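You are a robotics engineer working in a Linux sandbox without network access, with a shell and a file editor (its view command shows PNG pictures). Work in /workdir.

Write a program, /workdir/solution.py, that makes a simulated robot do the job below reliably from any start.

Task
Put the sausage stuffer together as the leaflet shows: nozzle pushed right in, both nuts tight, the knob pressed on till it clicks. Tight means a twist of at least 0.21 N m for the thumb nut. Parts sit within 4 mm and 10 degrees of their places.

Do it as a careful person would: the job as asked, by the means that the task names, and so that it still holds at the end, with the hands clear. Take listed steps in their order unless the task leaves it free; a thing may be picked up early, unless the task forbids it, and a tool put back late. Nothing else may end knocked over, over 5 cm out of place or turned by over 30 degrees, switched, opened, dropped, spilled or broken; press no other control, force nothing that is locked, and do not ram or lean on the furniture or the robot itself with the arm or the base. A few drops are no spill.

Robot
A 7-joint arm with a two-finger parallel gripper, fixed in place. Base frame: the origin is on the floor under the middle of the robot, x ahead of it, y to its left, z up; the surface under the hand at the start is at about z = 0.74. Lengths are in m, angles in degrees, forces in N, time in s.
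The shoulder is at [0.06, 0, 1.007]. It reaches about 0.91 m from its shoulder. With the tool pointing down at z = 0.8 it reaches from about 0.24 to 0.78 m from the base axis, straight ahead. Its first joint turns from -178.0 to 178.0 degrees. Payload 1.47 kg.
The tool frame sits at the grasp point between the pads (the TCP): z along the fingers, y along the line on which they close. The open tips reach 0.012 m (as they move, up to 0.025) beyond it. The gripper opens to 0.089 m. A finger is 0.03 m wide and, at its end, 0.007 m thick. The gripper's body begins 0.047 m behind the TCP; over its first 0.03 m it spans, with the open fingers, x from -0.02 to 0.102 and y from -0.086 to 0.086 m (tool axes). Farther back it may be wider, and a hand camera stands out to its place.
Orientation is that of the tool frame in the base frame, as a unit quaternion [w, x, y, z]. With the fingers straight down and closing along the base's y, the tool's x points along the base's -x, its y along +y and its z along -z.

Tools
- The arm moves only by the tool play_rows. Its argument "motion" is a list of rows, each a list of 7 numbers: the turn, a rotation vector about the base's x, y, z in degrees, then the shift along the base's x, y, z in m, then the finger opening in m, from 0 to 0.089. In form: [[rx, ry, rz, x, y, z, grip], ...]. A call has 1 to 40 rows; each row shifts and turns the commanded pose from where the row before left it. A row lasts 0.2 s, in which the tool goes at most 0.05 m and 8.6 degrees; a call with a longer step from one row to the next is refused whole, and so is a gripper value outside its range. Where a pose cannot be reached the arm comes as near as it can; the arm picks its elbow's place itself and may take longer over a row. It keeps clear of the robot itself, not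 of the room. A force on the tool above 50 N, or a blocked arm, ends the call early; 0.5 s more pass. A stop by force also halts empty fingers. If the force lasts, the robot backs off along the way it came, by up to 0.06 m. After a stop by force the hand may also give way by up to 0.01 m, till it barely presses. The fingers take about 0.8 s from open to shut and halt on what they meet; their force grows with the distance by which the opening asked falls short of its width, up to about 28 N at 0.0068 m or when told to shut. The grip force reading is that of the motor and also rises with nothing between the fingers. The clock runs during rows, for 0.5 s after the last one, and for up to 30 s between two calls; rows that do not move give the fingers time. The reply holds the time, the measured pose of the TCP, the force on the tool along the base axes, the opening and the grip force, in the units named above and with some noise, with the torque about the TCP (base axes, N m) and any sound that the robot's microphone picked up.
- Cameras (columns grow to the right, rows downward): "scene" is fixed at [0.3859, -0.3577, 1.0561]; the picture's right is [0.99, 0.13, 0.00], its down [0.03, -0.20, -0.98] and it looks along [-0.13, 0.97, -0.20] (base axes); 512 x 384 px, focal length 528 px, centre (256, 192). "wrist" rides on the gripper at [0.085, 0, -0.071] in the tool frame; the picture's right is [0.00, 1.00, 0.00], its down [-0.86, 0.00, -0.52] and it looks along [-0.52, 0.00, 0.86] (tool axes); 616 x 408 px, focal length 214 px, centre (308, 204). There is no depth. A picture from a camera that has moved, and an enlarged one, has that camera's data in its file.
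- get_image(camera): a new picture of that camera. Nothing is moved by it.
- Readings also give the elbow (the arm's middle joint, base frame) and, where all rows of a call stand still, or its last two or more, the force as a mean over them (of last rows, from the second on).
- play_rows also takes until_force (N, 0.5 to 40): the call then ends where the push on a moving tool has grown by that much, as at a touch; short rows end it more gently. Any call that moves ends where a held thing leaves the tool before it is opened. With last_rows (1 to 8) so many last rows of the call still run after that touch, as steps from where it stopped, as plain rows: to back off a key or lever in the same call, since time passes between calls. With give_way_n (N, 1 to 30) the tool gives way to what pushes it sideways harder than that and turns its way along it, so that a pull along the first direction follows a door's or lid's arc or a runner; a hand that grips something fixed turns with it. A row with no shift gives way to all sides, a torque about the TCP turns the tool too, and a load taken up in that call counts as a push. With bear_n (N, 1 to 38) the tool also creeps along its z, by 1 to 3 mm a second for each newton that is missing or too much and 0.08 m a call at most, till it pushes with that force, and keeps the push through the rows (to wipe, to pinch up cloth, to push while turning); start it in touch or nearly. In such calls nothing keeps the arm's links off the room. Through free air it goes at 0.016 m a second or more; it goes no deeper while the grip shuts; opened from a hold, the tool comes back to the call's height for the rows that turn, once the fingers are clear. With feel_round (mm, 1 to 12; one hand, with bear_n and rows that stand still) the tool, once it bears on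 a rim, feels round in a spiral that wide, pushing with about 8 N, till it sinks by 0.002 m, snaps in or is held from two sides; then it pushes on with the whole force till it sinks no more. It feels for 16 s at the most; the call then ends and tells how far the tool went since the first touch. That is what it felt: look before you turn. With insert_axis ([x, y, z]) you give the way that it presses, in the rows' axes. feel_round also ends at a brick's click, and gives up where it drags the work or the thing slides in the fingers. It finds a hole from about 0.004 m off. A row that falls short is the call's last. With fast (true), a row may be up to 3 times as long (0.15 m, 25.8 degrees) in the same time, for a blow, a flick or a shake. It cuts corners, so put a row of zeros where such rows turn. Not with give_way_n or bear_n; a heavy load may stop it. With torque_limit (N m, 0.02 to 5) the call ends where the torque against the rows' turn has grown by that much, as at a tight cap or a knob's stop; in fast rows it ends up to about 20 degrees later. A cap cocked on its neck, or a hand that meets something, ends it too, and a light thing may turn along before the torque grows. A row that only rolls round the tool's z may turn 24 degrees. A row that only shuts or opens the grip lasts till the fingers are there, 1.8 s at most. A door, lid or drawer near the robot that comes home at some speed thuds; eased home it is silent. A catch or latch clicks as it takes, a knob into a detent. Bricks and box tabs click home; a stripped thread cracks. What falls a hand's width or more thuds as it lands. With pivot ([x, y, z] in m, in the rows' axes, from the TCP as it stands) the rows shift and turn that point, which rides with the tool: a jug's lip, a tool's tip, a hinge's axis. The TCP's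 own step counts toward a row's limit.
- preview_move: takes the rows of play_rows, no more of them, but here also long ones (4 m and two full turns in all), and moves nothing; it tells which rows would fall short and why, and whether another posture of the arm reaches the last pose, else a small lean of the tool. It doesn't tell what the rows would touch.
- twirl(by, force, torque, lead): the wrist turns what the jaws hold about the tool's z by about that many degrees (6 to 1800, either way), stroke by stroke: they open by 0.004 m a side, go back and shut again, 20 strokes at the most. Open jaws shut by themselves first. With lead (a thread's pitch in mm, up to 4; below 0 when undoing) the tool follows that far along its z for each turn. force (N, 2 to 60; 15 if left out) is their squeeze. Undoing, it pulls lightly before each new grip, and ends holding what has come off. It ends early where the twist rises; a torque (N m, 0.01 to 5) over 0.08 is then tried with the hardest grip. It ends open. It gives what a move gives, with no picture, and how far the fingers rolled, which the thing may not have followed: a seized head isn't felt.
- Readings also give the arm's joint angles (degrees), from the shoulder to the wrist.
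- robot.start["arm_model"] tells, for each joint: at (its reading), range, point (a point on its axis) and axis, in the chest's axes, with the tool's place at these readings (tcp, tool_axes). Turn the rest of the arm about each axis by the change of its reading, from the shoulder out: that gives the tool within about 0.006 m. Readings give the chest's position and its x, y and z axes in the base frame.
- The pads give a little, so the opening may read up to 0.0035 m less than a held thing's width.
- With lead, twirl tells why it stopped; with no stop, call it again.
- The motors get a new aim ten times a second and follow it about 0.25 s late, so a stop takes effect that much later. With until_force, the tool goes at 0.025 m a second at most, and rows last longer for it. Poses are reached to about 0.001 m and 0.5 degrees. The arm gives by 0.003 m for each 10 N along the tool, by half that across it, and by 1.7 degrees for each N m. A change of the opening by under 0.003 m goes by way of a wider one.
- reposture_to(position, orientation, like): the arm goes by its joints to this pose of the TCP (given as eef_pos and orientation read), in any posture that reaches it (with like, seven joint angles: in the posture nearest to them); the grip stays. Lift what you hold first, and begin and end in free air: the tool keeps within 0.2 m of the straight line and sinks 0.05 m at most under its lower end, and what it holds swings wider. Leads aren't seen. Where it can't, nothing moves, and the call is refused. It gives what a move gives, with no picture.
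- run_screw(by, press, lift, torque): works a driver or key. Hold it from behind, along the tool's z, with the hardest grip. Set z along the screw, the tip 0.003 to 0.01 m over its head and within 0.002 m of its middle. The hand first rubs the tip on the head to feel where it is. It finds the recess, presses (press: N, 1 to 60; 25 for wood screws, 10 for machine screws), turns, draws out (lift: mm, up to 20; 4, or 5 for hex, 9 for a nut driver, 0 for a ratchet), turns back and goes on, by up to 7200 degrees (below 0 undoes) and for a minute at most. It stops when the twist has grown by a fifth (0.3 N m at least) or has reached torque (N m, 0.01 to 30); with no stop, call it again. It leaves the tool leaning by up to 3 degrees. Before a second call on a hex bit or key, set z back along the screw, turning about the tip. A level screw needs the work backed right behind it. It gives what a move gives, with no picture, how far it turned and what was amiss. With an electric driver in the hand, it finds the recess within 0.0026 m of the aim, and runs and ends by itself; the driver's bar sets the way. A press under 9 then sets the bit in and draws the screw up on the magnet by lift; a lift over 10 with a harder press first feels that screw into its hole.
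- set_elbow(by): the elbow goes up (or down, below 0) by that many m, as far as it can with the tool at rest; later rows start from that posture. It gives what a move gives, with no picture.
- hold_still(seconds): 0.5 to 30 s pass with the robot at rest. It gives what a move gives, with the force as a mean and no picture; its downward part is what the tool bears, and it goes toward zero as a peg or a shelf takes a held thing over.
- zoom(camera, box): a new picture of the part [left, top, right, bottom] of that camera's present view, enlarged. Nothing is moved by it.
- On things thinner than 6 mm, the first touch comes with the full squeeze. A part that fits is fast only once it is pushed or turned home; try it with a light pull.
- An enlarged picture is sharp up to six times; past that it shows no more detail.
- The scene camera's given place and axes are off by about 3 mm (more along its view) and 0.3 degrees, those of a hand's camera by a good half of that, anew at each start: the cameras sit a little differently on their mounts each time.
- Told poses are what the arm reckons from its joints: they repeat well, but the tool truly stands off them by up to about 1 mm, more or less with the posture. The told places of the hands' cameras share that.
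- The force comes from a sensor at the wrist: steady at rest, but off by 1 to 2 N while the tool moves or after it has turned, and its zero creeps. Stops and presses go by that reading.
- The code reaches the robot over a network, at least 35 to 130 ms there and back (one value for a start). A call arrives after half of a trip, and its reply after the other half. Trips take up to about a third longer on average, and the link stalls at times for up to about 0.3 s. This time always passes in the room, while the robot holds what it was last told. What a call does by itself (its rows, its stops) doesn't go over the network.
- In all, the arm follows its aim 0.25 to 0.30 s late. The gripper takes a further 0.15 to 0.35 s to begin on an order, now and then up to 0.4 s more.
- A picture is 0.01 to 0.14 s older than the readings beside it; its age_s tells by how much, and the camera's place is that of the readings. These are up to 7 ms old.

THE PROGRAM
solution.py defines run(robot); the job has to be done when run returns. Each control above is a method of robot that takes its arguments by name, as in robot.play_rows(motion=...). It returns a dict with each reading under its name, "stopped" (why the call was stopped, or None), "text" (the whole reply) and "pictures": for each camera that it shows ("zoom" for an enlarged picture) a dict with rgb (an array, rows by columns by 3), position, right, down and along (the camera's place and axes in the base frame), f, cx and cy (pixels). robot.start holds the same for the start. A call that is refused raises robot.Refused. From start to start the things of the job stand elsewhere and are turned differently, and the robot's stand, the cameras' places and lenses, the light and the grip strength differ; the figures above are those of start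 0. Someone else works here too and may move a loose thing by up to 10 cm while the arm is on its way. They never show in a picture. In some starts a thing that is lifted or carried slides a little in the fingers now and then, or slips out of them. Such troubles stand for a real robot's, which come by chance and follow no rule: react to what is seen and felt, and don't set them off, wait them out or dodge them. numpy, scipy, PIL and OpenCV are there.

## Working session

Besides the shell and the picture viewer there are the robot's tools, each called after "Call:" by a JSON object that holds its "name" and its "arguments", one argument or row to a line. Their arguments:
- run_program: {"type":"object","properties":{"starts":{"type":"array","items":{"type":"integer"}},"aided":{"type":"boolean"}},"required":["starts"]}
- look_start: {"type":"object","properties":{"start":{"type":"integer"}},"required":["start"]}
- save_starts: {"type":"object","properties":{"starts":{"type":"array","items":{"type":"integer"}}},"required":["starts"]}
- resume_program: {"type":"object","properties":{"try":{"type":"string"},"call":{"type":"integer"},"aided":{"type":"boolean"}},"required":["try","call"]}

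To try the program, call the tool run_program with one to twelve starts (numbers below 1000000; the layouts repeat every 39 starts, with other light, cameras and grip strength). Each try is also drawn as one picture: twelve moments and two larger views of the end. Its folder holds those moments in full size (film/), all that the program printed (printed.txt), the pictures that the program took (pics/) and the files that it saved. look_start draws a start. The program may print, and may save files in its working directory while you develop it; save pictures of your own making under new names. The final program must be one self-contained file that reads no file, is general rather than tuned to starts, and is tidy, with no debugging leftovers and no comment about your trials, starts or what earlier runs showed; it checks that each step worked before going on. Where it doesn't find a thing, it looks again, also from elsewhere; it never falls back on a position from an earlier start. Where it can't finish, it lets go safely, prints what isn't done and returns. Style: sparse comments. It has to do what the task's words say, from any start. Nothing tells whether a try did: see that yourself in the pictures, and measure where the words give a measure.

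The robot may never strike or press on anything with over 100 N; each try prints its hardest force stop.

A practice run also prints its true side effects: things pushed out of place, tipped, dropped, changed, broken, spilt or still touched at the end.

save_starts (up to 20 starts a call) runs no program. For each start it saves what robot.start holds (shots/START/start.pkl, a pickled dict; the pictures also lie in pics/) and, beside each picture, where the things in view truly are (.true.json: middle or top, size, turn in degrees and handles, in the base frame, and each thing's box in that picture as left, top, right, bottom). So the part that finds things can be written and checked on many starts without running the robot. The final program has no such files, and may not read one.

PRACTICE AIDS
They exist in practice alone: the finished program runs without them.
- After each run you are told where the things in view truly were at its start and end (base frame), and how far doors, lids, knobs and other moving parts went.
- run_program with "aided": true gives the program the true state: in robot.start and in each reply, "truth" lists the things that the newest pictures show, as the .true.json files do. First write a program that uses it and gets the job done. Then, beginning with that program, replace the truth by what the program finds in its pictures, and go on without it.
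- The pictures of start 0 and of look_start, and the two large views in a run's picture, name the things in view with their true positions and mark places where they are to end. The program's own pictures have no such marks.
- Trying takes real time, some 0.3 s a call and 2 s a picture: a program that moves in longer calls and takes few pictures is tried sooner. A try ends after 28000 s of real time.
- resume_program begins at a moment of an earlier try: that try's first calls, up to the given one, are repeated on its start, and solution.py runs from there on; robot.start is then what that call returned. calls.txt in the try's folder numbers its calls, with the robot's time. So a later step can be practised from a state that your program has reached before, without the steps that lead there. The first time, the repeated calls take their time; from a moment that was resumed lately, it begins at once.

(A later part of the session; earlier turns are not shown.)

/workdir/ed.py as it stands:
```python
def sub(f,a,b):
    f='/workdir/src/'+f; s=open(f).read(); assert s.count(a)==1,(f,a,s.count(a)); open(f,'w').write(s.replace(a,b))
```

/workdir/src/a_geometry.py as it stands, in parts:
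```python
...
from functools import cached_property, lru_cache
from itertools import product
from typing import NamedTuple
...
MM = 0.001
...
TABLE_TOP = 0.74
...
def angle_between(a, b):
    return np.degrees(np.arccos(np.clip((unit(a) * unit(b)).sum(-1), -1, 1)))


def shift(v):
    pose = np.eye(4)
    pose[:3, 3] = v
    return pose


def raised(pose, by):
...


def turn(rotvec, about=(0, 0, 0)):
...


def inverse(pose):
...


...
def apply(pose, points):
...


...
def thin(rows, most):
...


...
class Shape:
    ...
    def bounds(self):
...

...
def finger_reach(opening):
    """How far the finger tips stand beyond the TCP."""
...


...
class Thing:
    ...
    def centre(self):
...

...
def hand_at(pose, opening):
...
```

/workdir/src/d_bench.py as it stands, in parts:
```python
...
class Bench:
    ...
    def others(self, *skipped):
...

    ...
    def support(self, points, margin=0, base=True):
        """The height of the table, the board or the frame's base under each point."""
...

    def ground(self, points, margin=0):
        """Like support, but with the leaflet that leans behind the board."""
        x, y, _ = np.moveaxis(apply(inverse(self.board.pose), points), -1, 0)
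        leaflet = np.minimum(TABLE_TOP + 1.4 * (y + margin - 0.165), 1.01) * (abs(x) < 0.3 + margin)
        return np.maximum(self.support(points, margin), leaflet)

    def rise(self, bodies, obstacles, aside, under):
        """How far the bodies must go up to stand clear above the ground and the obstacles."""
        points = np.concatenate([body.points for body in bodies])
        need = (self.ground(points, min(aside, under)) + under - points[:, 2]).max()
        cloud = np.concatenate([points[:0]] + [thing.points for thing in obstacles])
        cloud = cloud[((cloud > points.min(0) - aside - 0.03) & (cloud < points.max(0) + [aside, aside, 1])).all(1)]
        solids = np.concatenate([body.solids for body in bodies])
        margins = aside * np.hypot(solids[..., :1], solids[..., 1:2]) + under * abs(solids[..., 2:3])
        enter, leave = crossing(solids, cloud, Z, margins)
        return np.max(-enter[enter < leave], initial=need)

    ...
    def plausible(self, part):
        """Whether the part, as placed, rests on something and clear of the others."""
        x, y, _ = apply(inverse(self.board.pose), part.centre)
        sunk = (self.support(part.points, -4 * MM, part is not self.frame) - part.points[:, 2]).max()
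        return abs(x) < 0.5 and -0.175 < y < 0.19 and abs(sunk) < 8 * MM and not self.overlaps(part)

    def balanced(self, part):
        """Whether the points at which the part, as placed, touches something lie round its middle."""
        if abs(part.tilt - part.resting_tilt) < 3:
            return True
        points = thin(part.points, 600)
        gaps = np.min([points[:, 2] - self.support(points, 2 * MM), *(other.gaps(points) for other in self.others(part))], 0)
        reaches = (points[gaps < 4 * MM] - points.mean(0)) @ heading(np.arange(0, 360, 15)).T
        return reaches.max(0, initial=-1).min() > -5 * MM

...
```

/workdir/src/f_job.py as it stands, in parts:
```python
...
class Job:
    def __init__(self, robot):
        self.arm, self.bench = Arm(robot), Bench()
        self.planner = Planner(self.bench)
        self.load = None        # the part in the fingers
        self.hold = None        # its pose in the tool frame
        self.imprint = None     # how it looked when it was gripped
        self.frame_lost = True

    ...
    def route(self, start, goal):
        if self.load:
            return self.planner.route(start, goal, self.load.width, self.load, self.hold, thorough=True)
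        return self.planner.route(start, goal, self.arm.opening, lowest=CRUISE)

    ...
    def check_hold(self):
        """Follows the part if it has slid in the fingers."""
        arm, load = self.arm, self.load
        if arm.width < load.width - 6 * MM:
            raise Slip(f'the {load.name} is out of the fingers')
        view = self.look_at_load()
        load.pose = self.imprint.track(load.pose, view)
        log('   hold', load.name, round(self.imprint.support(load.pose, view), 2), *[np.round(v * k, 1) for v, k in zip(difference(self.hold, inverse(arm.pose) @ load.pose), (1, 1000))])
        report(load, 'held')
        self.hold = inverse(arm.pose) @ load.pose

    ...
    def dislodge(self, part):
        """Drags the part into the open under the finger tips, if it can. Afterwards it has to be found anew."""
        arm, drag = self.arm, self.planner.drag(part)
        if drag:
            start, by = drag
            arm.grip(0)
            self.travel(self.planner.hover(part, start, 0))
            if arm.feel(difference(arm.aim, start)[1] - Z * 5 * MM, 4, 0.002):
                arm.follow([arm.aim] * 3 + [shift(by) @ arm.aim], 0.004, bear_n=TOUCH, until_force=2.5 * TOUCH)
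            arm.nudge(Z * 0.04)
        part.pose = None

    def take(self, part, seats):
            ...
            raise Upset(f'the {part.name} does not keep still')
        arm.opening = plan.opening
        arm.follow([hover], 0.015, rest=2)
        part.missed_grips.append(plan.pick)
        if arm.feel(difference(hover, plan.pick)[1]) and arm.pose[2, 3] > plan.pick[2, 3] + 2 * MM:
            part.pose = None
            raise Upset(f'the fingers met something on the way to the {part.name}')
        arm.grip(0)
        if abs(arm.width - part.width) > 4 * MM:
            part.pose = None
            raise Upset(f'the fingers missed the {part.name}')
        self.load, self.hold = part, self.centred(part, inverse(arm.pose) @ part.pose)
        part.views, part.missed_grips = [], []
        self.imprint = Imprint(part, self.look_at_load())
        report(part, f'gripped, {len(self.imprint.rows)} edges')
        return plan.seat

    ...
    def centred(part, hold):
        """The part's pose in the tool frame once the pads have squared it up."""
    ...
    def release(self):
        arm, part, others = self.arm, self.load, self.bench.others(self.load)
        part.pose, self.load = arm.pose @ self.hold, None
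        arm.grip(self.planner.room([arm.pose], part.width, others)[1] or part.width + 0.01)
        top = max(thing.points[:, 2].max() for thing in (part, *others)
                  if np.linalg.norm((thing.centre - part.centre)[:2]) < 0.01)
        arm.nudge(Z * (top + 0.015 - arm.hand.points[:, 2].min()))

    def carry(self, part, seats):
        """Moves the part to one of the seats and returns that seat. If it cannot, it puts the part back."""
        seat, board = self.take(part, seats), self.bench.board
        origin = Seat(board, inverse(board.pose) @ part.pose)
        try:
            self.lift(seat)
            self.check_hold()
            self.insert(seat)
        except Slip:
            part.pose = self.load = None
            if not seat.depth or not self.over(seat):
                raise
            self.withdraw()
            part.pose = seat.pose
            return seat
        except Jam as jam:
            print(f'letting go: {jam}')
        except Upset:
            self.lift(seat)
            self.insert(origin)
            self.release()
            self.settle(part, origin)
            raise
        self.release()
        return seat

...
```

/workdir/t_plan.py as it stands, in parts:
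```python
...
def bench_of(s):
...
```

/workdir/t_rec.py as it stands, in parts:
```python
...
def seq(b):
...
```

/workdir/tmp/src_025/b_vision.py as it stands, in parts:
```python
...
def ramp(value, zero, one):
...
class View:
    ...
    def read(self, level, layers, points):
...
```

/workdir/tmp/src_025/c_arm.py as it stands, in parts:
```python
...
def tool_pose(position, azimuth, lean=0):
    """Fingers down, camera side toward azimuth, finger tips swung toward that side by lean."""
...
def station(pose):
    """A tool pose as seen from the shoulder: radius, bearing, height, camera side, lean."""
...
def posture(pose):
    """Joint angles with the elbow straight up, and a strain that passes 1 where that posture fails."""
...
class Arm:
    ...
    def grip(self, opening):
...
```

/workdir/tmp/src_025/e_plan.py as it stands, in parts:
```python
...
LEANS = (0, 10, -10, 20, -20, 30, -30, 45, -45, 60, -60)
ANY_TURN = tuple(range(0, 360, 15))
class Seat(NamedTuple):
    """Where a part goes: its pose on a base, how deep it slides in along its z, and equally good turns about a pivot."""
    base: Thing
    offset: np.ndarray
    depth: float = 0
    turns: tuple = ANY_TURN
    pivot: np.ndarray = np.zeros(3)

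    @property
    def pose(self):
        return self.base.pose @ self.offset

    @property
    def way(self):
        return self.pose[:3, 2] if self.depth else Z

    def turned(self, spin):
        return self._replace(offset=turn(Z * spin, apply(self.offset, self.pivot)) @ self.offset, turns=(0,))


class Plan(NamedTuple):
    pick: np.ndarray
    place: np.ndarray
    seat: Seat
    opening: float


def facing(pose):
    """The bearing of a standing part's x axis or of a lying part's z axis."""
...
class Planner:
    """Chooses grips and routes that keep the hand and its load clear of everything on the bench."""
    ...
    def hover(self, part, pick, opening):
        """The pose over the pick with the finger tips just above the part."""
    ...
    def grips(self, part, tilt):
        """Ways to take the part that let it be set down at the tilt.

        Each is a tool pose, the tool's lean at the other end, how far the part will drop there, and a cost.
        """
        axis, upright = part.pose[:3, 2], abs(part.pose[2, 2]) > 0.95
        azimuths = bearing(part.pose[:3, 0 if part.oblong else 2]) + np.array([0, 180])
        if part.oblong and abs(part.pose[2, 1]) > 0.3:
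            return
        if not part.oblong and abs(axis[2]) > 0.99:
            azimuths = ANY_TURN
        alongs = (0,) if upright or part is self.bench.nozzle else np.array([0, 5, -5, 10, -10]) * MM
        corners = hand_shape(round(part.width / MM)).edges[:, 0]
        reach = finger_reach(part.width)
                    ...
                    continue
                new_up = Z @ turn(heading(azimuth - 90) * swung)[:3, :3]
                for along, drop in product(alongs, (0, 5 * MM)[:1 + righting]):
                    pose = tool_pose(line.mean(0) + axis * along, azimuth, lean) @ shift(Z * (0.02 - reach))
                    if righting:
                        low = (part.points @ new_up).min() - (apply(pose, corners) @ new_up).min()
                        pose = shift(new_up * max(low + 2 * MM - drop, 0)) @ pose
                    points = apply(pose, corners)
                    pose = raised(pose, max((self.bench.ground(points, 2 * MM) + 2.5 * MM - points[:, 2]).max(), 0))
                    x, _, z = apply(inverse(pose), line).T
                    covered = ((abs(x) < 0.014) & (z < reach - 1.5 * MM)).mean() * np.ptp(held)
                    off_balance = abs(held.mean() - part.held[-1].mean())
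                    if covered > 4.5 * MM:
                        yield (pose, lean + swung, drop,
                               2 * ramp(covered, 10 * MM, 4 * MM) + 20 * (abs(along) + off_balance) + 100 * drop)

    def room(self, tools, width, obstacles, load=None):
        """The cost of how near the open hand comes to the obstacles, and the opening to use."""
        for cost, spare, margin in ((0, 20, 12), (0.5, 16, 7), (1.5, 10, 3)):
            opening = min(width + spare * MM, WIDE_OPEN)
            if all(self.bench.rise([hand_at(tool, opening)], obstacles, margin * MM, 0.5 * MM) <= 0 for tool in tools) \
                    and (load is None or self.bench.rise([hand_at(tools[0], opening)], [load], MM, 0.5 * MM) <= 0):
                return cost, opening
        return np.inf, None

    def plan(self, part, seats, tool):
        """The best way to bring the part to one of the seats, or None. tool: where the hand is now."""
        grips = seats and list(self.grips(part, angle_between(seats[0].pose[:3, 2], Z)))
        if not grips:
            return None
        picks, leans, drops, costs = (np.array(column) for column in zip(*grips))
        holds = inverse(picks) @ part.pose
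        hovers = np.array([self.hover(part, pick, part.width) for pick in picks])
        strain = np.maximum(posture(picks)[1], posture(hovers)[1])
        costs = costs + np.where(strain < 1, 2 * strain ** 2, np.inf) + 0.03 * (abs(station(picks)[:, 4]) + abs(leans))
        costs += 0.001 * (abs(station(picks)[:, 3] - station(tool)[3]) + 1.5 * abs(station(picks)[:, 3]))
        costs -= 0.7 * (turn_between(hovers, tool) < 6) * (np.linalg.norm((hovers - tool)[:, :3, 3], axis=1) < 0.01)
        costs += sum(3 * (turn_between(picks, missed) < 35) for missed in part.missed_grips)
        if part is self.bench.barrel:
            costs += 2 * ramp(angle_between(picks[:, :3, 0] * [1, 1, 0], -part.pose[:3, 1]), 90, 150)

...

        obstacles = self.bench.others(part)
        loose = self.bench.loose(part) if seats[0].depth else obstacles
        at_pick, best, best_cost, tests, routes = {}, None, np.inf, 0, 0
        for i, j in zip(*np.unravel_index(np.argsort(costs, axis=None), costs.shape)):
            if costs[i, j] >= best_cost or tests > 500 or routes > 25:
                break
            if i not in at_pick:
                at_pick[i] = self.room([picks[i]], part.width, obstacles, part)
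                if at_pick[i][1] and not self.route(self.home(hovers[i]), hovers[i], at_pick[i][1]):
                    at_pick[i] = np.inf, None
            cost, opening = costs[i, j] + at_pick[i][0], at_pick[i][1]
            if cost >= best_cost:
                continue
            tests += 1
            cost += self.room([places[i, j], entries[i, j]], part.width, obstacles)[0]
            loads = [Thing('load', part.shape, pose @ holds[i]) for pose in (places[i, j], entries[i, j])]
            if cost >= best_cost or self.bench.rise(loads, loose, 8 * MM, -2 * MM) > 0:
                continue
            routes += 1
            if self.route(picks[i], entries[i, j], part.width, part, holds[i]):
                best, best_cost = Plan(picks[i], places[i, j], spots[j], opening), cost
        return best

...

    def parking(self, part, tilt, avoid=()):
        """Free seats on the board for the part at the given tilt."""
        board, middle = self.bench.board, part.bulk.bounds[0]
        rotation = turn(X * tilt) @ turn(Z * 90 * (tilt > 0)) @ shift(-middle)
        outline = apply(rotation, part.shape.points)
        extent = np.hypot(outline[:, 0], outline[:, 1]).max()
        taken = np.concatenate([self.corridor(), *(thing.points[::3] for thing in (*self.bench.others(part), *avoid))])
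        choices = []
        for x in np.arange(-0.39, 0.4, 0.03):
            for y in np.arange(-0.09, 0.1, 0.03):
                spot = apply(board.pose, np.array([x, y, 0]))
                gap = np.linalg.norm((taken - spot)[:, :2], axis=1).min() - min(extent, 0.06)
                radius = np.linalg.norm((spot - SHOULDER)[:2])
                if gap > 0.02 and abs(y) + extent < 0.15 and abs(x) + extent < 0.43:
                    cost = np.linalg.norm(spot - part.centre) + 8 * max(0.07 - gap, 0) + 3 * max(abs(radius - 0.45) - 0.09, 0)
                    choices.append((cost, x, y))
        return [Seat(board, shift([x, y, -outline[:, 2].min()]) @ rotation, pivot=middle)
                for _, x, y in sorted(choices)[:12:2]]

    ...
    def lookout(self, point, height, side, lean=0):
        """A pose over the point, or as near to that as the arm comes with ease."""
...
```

```bash
cd /workdir; cat > tmp/p1.py <<'EOF'
from ed import sub
sub('e_plan.py', '''    """Where a part goes: its pose on a base, how deep it slides in along its z, and equally good turns about a pivot."""
''', '''    """Where a part goes: its pose on a base, how deep it slides in along its z, and equally good turns about a pivot.

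    makeshift: the part only has to be got there somehow, the way up that it is.
    """
''')
sub('e_plan.py', '''    pivot: np.ndarray = np.zeros(3)
''', '''    pivot: np.ndarray = np.zeros(3)
    makeshift: bool = False
''')
sub('e_plan.py', '''class Plan(NamedTuple):
    pick: np.ndarray
    place: np.ndarray
    seat: Seat
    opening: float
''', '''class Grip(NamedTuple):
    """A way to take a part, with the tool's lean where it is set down and how far it will drop there."""
    pick: np.ndarray
    width: float
    lean: float
    drop: float
    cost: float


class Plan(NamedTuple):
    pick: np.ndarray
    width: float
    opening: float
    seat: Seat
''')
sub('e_plan.py', '''        """Ways to take the part that let it be set down at the tilt.

        Each is a tool pose, the tool's lean at the other end, how far the part will drop there, and a cost.
        """
''', '''        """The proper grips on the part that let it be set down at the tilt."""
''')
sub('e_plan.py', '''                        yield (pose, lean + swung, drop,
                               2 * ramp(covered, 10 * MM, 4 * MM) + 20 * (abs(along) + off_balance) + 100 * drop)
''', '''                        yield Grip(pose, part.width, lean + swung, drop,
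                                   2 * ramp(covered, 10 * MM, 4 * MM) + 20 * (abs(along) + off_balance) + 100 * drop)

    def pinches(self, part):
        """Grips on any two opposite faces of the part that the fingers can get at."""
        points, normals = apply(part.pose, part.shape.skin[:, :3]), part.shape.skin[:, 3:6] @ part.pose[:3, :3].T
        obstacles, found = self.bench.others(part), []
        for azimuth, lean in product(facing(part.pose) + ANY_TURN, LEANS[:9]):
            frame = tool_pose(points.mean(0), azimuth, lean)
            (x, y, z), square = apply(inverse(frame), points).T, normals @ frame[:3, 1]
            for i, aside, depth in product(thin(np.nonzero(square > 0.85)[0], 30), (0, 5, -5, 10, -10), (4, 8)):
                between = (abs(x - x[i] - aside * MM) < 0.016) & (z < z[i] + depth * MM)
                low, high = y[between].min(), y[between].max()
                opposite = (y < low + MM) & (square < -0.85) & (np.hypot(x - x[i], z - z[i]) < 4 * MM)
                if y[i] > high - MM and 0.01 < high - low < 0.07 and opposite.any():
                    pose = frame @ shift([x[i] + aside * MM, (low + high) / 2, z[i] + depth * MM - finger_reach(high - low)])
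                    cost = 30 * np.linalg.norm((points[i] - points.mean(0) - y[i] * frame[:3, 1])[:2])
                    found.append(Grip(pose, high - low, lean, 0, cost + 0.1 * abs(aside) + 4 / depth + 20 * (1 - square[i])))
        return islice((grip for grip in sorted(found, key=lambda grip: grip.cost + 0.03 * abs(grip.lean))
                       if self.bench.rise([hand_at(grip.pick, grip.width + 0.01)], [], 2 * MM, 2 * MM) <= 0
                       and posture(grip.pick)[1] < 1 and self.room([grip.pick], grip.width, obstacles, part)[1]), 200)
''')
sub('a_geometry.py','from itertools import product','from itertools import islice, product')
sub('e_plan.py', '''        grips = seats and list(self.grips(part, angle_between(seats[0].pose[:3, 2], Z)))
        if not grips:
            return None
        picks, leans, drops, costs = (np.array(column) for column in zip(*grips))
''', '''        grips = seats and list(self.pinches(part) if seats[0].makeshift else
                               self.grips(part, angle_between(seats[0].pose[:3, 2], Z)))
        if not grips:
            return None
        picks, widths, leans, drops, costs = (np.array(column) for column in zip(*grips))
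''')
sub('e_plan.py', "self.hover(part, pick, part.width) for pick in picks]", "self.hover(part, grip.pick, grip.width) for grip in grips]")
sub('e_plan.py', "self.room([picks[i]], part.width, obstacles, part)", "self.room([picks[i]], widths[i], obstacles, part)")
sub('e_plan.py', "self.room([places[i, j], entries[i, j]], part.width, obstacles)", "self.room([places[i, j], entries[i, j]], widths[i], obstacles)")
sub('e_plan.py', '''            if self.route(picks[i], entries[i, j], part.width, part, holds[i]):
                best, best_cost = Plan(picks[i], places[i, j], spots[j], opening), cost
''', '''            if self.route(picks[i], entries[i, j], widths[i], part, holds[i]):
                seat = spots[j]._replace(offset=inverse(spots[j].base.pose) @ raised(loads[0].pose, -drops[i]))
                best, best_cost = Plan(picks[i], widths[i], opening, seat), cost
''')
sub('e_plan.py', '''    def parking(self, part, tilt, avoid=()):
        """Free seats on the board for the part at the given tilt."""
        board, middle = self.bench.board, part.bulk.bounds[0]
        rotation = turn(X * tilt) @ turn(Z * 90 * (tilt > 0)) @ shift(-middle)
''', '''    def parking(self, part, tilt=None, avoid=()):
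        """Free seats on the board for the part at the given tilt, or else just as it lies."""
        board, middle = self.bench.board, part.bulk.bounds[0]
        rotation = part.pose if tilt is None else turn(X * tilt) @ turn(Z * 90 * (tilt > 0))
        rotation = shift(-apply(rotation, middle)) @ rotation
''')
sub('e_plan.py', "@ rotation, pivot=middle)", "@ rotation, pivot=middle, makeshift=tilt is None)")
sub('d_bench.py', "(y + margin - 0.165), 1.01) * (abs(x) < 0.3 + margin)", "(y + margin - 0.168), 1.01) * (abs(x) < 0.28 + margin)")
sub('d_bench.py', "points[:, 2] - self.support(points, 2 * MM), *(other", "points[:, 2] - self.ground(points, 2 * MM), *(other")
sub('d_bench.py', "-0.175 < y < 0.19", "-0.175 < y < 0.21")
sub('f_job.py', '''        self.hold = None        # its pose in the tool frame
''', '''        self.hold = None        # its pose in the tool frame
        self.span = None        # its width between the pads
''')
sub('f_job.py', "self.planner.route(start, goal, self.load.width,", "self.planner.route(start, goal, self.span,")
sub('f_job.py', "if arm.width < load.width - 6 * MM:", "if arm.width < self.span - 6 * MM:")
sub('f_job.py', "if abs(arm.width - part.width) > 4 * MM:", "if abs(arm.width - plan.width) > (7 if plan.seat.makeshift else 4) * MM:")
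sub('f_job.py', '''        self.load, self.hold = part, self.centred(part, inverse(arm.pose) @ part.pose)
        part.views, part.missed_grips = [], []
''', '''        self.load, self.hold, self.span = part, inverse(arm.pose) @ part.pose, plan.width
        if not plan.seat.makeshift:
            self.hold = self.centred(part, self.hold)
        part.views = []
''')
sub('f_job.py', "room([arm.pose], part.width, others)[1] or part.width + 0.01)", "room([arm.pose], self.span, others)[1] or self.span + 0.01)")
sub('f_job.py', '''        except Slip:
            part.pose = self.load = None
''', '''        except Slip:
            part.pose, part.missed_grips, self.load = None, [], None
''')
sub('f_job.py', '''            raise
        self.release()
        return seat
''', '''            raise
        self.release()
        part.missed_grips = []
        return seat
''')
sub('f_job.py', '''        """Drags the part into the open under the finger tips, if it can. Afterwards it has to be found anew."""
        arm, drag = self.arm, self.planner.drag(part)
        if drag:
''', '''        """Lifts or drags the part into the open, if it can. Afterwards it has to be found anew."""
        arm, seats = self.arm, self.planner.parking(part)
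        if self.planner.plan(part, seats, arm.aim):
            self.carry(part, seats)
        elif drag := self.planner.drag(part):
''')
EOF
python3 tmp/p1.py; python3 --version
cat > t_rec2.py <<'EOF'
# offline: parts in the gutter etc: is there a pinch?
from t_plan import *
from t_rec import seq
import multiprocessing as mp
def trial(arg):
    k,tilt,az,seed=arg; rng=np.random.default_rng(seed)
    b=None
    while b is None or any(p.pose is None for p in b.parts): s=int(rng.integers(26)); b=bench_of(s)
    pl=Planner(b); tool=pl.lookout(b.frame.centre,1.0,0); sq=seq(b)
    for p,seat in sq[:k]: p.pose=seat.pose; p.seat=seat
    p,seat=sq[k]
    R=turn(Z*(az+rng.uniform(-5,5)))@turn(X*tilt)@shift(-p.middle); pts=apply(R,p.shape.points); x=rng.uniform(-.15,.15)
    best=None
    for y in np.arange(0.15,0.19,0.001):
        q=pts+[x,y,0]; g=np.where(q[:,1]<0.15,0,np.maximum(-0.014,-0.014+1.37*(q[:,1]-0.18))); z=(g-q[:,2]).max()
        if best is None or z<best[0]-1e-4: best=z,y
    p.pose=b.board.pose@shift([x,best[1],best[0]])@R
    t0=time.time(); out=''
    if pl.plan(p,pl.parking(p,p.resting_tilt),tool): out+='regular '
    plan=pl.plan(p,pl.parking(p),tool)
    if plan: out+='pinch w=%.0f lean %.0f side %.0f'%(plan.width*1000,station(plan.pick)[4],station(plan.pick)[3])
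    return bool(out),f'{p.name} {tilt} az {az} start {s} r={station(p.pose)[0]:.2f} y={best[1]:.3f} z={p.centre[2]:.3f} {out} {time.time()-t0:.0f}s'
if __name__=='__main__':
    n=int(sys.argv[1]); cases=eval(sys.argv[2]) if len(sys.argv)>2 else [(2,98,90),(3,0,0),(3,30,0),(5,0,0),(5,180,0),(5,25,0),(5,90,0),(5,90,90),(5,47,90),(6,0,0),(6,90,0),(6,90,90),(7,0,0),(7,57,0),(7,57,180),(7,57,90),(7,90,0),(7,180,0)]
    with mp.Pool(2) as pool:
        for ok,m in pool.imap(trial,[(*c,i+10*j) for j,c in enumerate(cases) for i in range(n)]): print(ok,m,flush=True)
EOF
OMP_NUM_THREADS=1 timeout 570 python3 t_rec2.py 3
```

```text
Python 3.13.15
True piston 98 az 90 start 22 r=0.79 y=0.167 z=0.760 pinch w=19 lean 30 side -33 5s
False piston 98 az 90 start 12 r=0.60 y=0.175 z=0.761  0s
True piston 98 az 90 start 21 r=0.56 y=0.168 z=0.761 pinch w=20 lean 10 side -4 5s
False crossbar 0 az 0 start 20 r=0.56 y=0.169 z=0.758  3s
False crossbar 0 az 0 start 3 r=0.79 y=0.166 z=0.748  3s
True crossbar 0 az 0 start 15 r=0.70 y=0.150 z=0.760 regular pinch w=30 lean -0 side 75 4s
False crossbar 30 az 0 start 23 r=0.67 y=0.167 z=0.753  1s
False crossbar 30 az 0 start 7 r=0.64 y=0.168 z=0.753  1s
False crossbar 30 az 0 start 20 r=0.59 y=0.171 z=0.754  1s
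True second nut 0 az 0 start 2 r=0.64 y=0.165 z=0.749 pinch w=30 lean 10 side 150 14s
False second nut 0 az 0 start 23 r=0.63 y=0.165 z=0.749  14s
False second nut 0 az 0 start 22 r=0.71 y=0.165 z=0.749  14s
True second nut 180 az 0 start 18 r=0.56 y=0.165 z=0.749 pinch w=16 lean 10 side 176 15s
True second nut 180 az 0 start 17 r=0.54 y=0.165 z=0.749 pinch w=16 lean 10 side 161 15s
True second nut 180 az 0 start 2 r=0.56 y=0.165 z=0.749 pinch w=16 lean 10 side 171 15s
False second nut 25 az 0 start 20 r=0.56 y=0.168 z=0.751  6s
True second nut 25 az 0 start 9 r=0.66 y=0.168 z=0.751 pinch w=30 lean 0 side 144 6s
False second nut 25 az 0 start 25 r=0.80 y=0.168 z=0.751  6s
True second nut 90 az 0 start 4 r=0.79 y=0.161 z=0.755 regular pinch w=30 lean 45 side -29 4s
True second nut 90 az 0 start 10 r=0.57 y=0.160 z=0.755 pinch w=11 lean -0 side -96 4s
True second nut 90 az 0 start 11 r=0.51 y=0.160 z=0.755 pinch w=11 lean -0 side -88 4s
True second nut 90 az 90 start 16 r=0.59 y=0.165 z=0.755 pinch w=11 lean 10 side -17 5s
True second nut 90 az 90 start 6 r=0.68 y=0.165 z=0.755 pinch w=11 lean 10 side -4 4s
True second nut 90 az 90 start 21 r=0.57 y=0.166 z=0.755 pinch w=11 lean 10 side -17 4s
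False second nut 47 az 90 start 23 r=0.68 y=0.166 z=0.752  3s
False second nut 47 az 90 start 1 r=0.56 y=0.166 z=0.752  3s
False second nut 47 az 90 start 18 r=0.62 y=0.166 z=0.752  3s
False stop ring 0 az 0 start 17 r=0.51 y=0.162 z=0.749  19s
False stop ring 0 az 0 start 19 r=0.50 y=0.162 z=0.749  18s
False stop ring 0 az 0 start 11 r=0.52 y=0.162 z=0.749  18s
False stop ring 90 az 0 start 19 r=0.55 y=0.160 z=0.752  5s
False stop ring 90 az 0 start 8 r=0.64 y=0.160 z=0.752  5s
False stop ring 90 az 0 start 11 r=0.51 y=0.160 z=0.752  5s
True stop ring 90 az 90 start 15 r=0.67 y=0.163 z=0.752 pinch w=18 lean 20 side -6 5s
True stop ring 90 az 90 start 12 r=0.56 y=0.163 z=0.752 pinch w=18 lean 10 side 173 6s
True stop ring 90 az 90 start 5 r=0.70 y=0.163 z=0.752 pinch w=21 lean -0 side -161 5s
True knob 0 az 0 start 8 r=0.69 y=0.160 z=0.757 regular pinch w=42 lean 10 side -16 16s
True knob 0 az 0 start 7 r=0.62 y=0.160 z=0.757 regular pinch w=42 lean 10 side 5 9s
True knob 0 az 0 start 22 r=0.70 y=0.160 z=0.757 regular pinch w=42 lean 10 side -6 18s
True knob 57 az 0 start 18 r=0.63 y=0.172 z=0.759 regular pinch w=42 lean 10 side 152 4s
True knob 57 az 0 start 12 r=0.58 y=0.172 z=0.759 pinch w=42 lean 10 side -2 4s
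True knob 57 az 0 start 22 r=0.70 y=0.172 z=0.759 regular pinch w=42 lean 20 side -6 3s
True knob 57 az 180 start 16 r=0.55 y=0.166 z=0.761 regular pinch w=42 lean 10 side -7 3s
True knob 57 az 180 start 10 r=0.61 y=0.165 z=0.762 regular pinch w=42 lean 0 side 157 3s
True knob 57 az 180 start 0 r=0.72 y=0.166 z=0.761 pinch w=42 lean 20 side -15 5s
False knob 57 az 90 start 0 r=0.73 y=0.168 z=0.759  2s
False knob 57 az 90 start 18 r=0.58 y=0.169 z=0.759  2s
False knob 57 az 90 start 17 r=0.56 y=0.169 z=0.759  2s
True knob 90 az 0 start 1 r=0.59 y=0.168 z=0.761 regular pinch w=16 lean 0 side 77 7s
False knob 90 az 0 start 25 r=0.83 y=0.168 z=0.761  6s
True knob 90 az 0 start 1 r=0.58 y=0.168 z=0.761 regular pinch w=16 lean -0 side 82 6s
True knob 180 az 0 start 20 r=0.56 y=0.168 z=0.766 pinch w=20 lean 10 side -19 5s
True knob 180 az 0 start 20 r=0.56 y=0.168 z=0.766 pinch w=20 lean 10 side 15 9s
True knob 180 az 0 start 8 r=0.66 y=0.168 z=0.766 pinch w=20 lean 10 side 1 9s
```

```bash
cd /workdir; python3 - <<'EOF'
from ed import sub
s=open('src/e_plan.py').read()
a=s.index('    def pinches('); b=s.index('    def room(')
s=s[:a]+'''    def pinches(self, part):
        """Grips on any two opposite spots of the part that the fingers can get at."""
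        points, found = thin(part.points, 900), []
        frames = tool_pose(points.mean(0), facing(part.pose) + np.array(ANY_TURN)[:, None], LEANS[:9]).reshape(-1, 4, 4)
        for frame in frames[posture(frames)[1] < 1]:
            (x, y, z), lean = apply(inverse(frame), points).T, station(frame)[4]
            for middle, tip in product(np.arange(x.min(), x.max(), 0.004), np.arange(z.min() + 0.004, z.max(), 0.003)[:14]):
                cover = np.minimum(0.015 - abs(x - middle), tip - z)
                low, high = y[cover > -MM].min(initial=1), y[cover > -MM].max(initial=-1)
                left, right = (np.nonzero((cover > 3 * MM) & (abs(y - side) < 0.7 * MM))[0] for side in (low, high))
                if 0.01 < high - low < 0.07 and len(left) and len(right):
                    skew = np.hypot(x[left, None] - x[right], z[left, None] - z[right]).min() / (high - low)
                    pose = frame @ shift([middle, (low + high) / 2, tip - finger_reach(high - low)])
                    cost = (8 * skew + 30 * np.hypot(x[left].mean(), (low + high) / 2)
                            + 3 * ramp(min(cover[left].max(), cover[right].max()), 9 * MM, 3 * MM))
                    found += [Grip(pose, high - low, lean, 0, cost)] * int(skew < 0.4)
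        obstacles = self.bench.others(part)
        return islice((grip for grip in sorted(found, key=lambda grip: grip.cost + 0.03 * abs(grip.lean))
                       if self.bench.rise([hand_at(grip.pick, grip.width + 0.01)], [], 2 * MM, 1.5 * MM) <= 0
                       and self.room([grip.pick], grip.width, obstacles, part)[1]), 200)

'''+s[b:]
open('src/e_plan.py','w').write(s)
sub('d_bench.py', '''    def ground(self, points, margin=0):
        """Like support, but with the leaflet that leans behind the board."""
        x, y, _ = np.moveaxis(apply(inverse(self.board.pose), points), -1, 0)
        leaflet = np.minimum(TABLE_TOP + 1.4 * (y + margin - 0.168), 1.01) * (abs(x) < 0.28 + margin)
''', '''    def ground(self, points, margin, aside):
        """Like support, but with the leaflet that leans behind the board, taken to stand aside nearer."""
        x, y, _ = np.moveaxis(apply(inverse(self.board.pose), points), -1, 0)
        leaflet = np.minimum(TABLE_TOP + 1.4 * (y + aside - 0.177), 1.01) * (abs(x) < 0.27 + aside)
''')
sub('d_bench.py', "self.ground(points, min(aside, under)) + under", "self.ground(points, min(aside, under), aside) + under")
sub('d_bench.py', "self.ground(points, 2 * MM), *(other", "self.ground(points, 2 * MM, 8 * MM), *(other")
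sub('e_plan.py', "self.bench.ground(points, 2 * MM)", "self.bench.ground(points, 2 * MM, 2 * MM)")
EOF
grep -n "ground(" src/*.py; OMP_NUM_THREADS=1 timeout 570 python3 t_rec2.py 2
```

```text
src/d_bench.py:86:    def ground(self, points, margin, aside):
src/d_bench.py:95:        need = (self.ground(points, min(aside, under), aside) + under - points[:, 2]).max()
src/d_bench.py:184:        gaps = np.min([points[:, 2] - self.ground(points, 2 * MM, 8 * MM), *(other.gaps(points) for other in self.others(part))], 0)
src/e_plan.py:141:                    pose = raised(pose, max((self.bench.ground(points, 2 * MM, 2 * MM) + 2.5 * MM - points[:, 2]).max(), 0))
True piston 98 az 90 start 22 r=0.79 y=0.167 z=0.760 pinch w=20 lean 20 side -34 2s
False piston 98 az 90 start 12 r=0.60 y=0.175 z=0.761  0s
False crossbar 0 az 0 start 20 r=0.56 y=0.169 z=0.758  3s
False crossbar 0 az 0 start 3 r=0.79 y=0.166 z=0.748  0s
False crossbar 30 az 0 start 23 r=0.67 y=0.167 z=0.753  2s
False crossbar 30 az 0 start 7 r=0.64 y=0.168 z=0.753  2s
True second nut 0 az 0 start 2 r=0.64 y=0.165 z=0.749 regular pinch w=30 lean 20 side -30 4s
True second nut 0 az 0 start 23 r=0.63 y=0.165 z=0.749 regular pinch w=30 lean 20 side -12 4s
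True second nut 180 az 0 start 18 r=0.56 y=0.165 z=0.749 pinch w=16 lean 10 side 176 3s
True second nut 180 az 0 start 17 r=0.54 y=0.165 z=0.749 pinch w=16 lean 10 side 161 3s
True second nut 25 az 0 start 20 r=0.56 y=0.168 z=0.751 pinch w=30 lean 10 side -164 3s
True second nut 25 az 0 start 9 r=0.66 y=0.168 z=0.751 regular pinch w=30 lean 20 side -20 3s
True second nut 90 az 0 start 4 r=0.79 y=0.161 z=0.755 regular pinch w=30 lean 30 side -29 2s
True second nut 90 az 0 start 10 r=0.57 y=0.160 z=0.755 pinch w=11 lean 0 side 83 3s
True second nut 90 az 90 start 16 r=0.59 y=0.165 z=0.755 pinch w=18 lean 10 side 163 4s
True second nut 90 az 90 start 6 r=0.68 y=0.165 z=0.755 pinch w=18 lean 20 side -4 3s
False second nut 47 az 90 start 23 r=0.68 y=0.166 z=0.752  2s
False second nut 47 az 90 start 1 r=0.56 y=0.166 z=0.752  2s
True stop ring 0 az 0 start 17 r=0.51 y=0.162 z=0.749 pinch w=24 lean 10 side 172 4s
True stop ring 0 az 0 start 19 r=0.50 y=0.162 z=0.749 pinch w=24 lean 10 side 164 3s
True stop ring 90 az 0 start 19 r=0.55 y=0.160 z=0.752 regular pinch w=18 lean -0 side 69 2s
True stop ring 90 az 0 start 8 r=0.64 y=0.160 z=0.752 regular pinch w=18 lean 0 side 75 3s
True stop ring 90 az 90 start 15 r=0.67 y=0.163 z=0.752 pinch w=18 lean 20 side -6 2s
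True stop ring 90 az 90 start 12 r=0.56 y=0.163 z=0.752 pinch w=18 lean 10 side -7 3s
True knob 0 az 0 start 8 r=0.69 y=0.160 z=0.757 regular pinch w=42 lean 0 side 134 8s
True knob 0 az 0 start 7 r=0.62 y=0.160 z=0.757 regular pinch w=42 lean 10 side -10 7s
True knob 57 az 0 start 18 r=0.63 y=0.172 z=0.759 regular pinch w=42 lean 10 side 152 8s
True knob 57 az 0 start 12 r=0.58 y=0.172 z=0.759 regular pinch w=42 lean 10 side -2 7s
True knob 57 az 180 start 16 r=0.55 y=0.166 z=0.761 regular pinch w=42 lean 10 side -7 6s
True knob 57 az 180 start 10 r=0.61 y=0.165 z=0.762 regular pinch w=42 lean 0 side 157 4s
True knob 57 az 90 start 0 r=0.73 y=0.168 z=0.759 pinch w=42 lean 20 side -3 2s
True knob 57 az 90 start 18 r=0.58 y=0.169 z=0.759 pinch w=42 lean 10 side 151 4s
True knob 90 az 0 start 1 r=0.59 y=0.168 z=0.761 regular pinch w=43 lean 10 side 2 9s
False knob 90 az 0 start 25 r=0.83 y=0.168 z=0.761  3s
True knob 180 az 0 start 20 r=0.56 y=0.168 z=0.766 regular pinch w=20 lean 0 side -34 3s
True knob 180 az 0 start 20 r=0.56 y=0.168 z=0.766 regular pinch w=20 lean 0 side 45 4s
```

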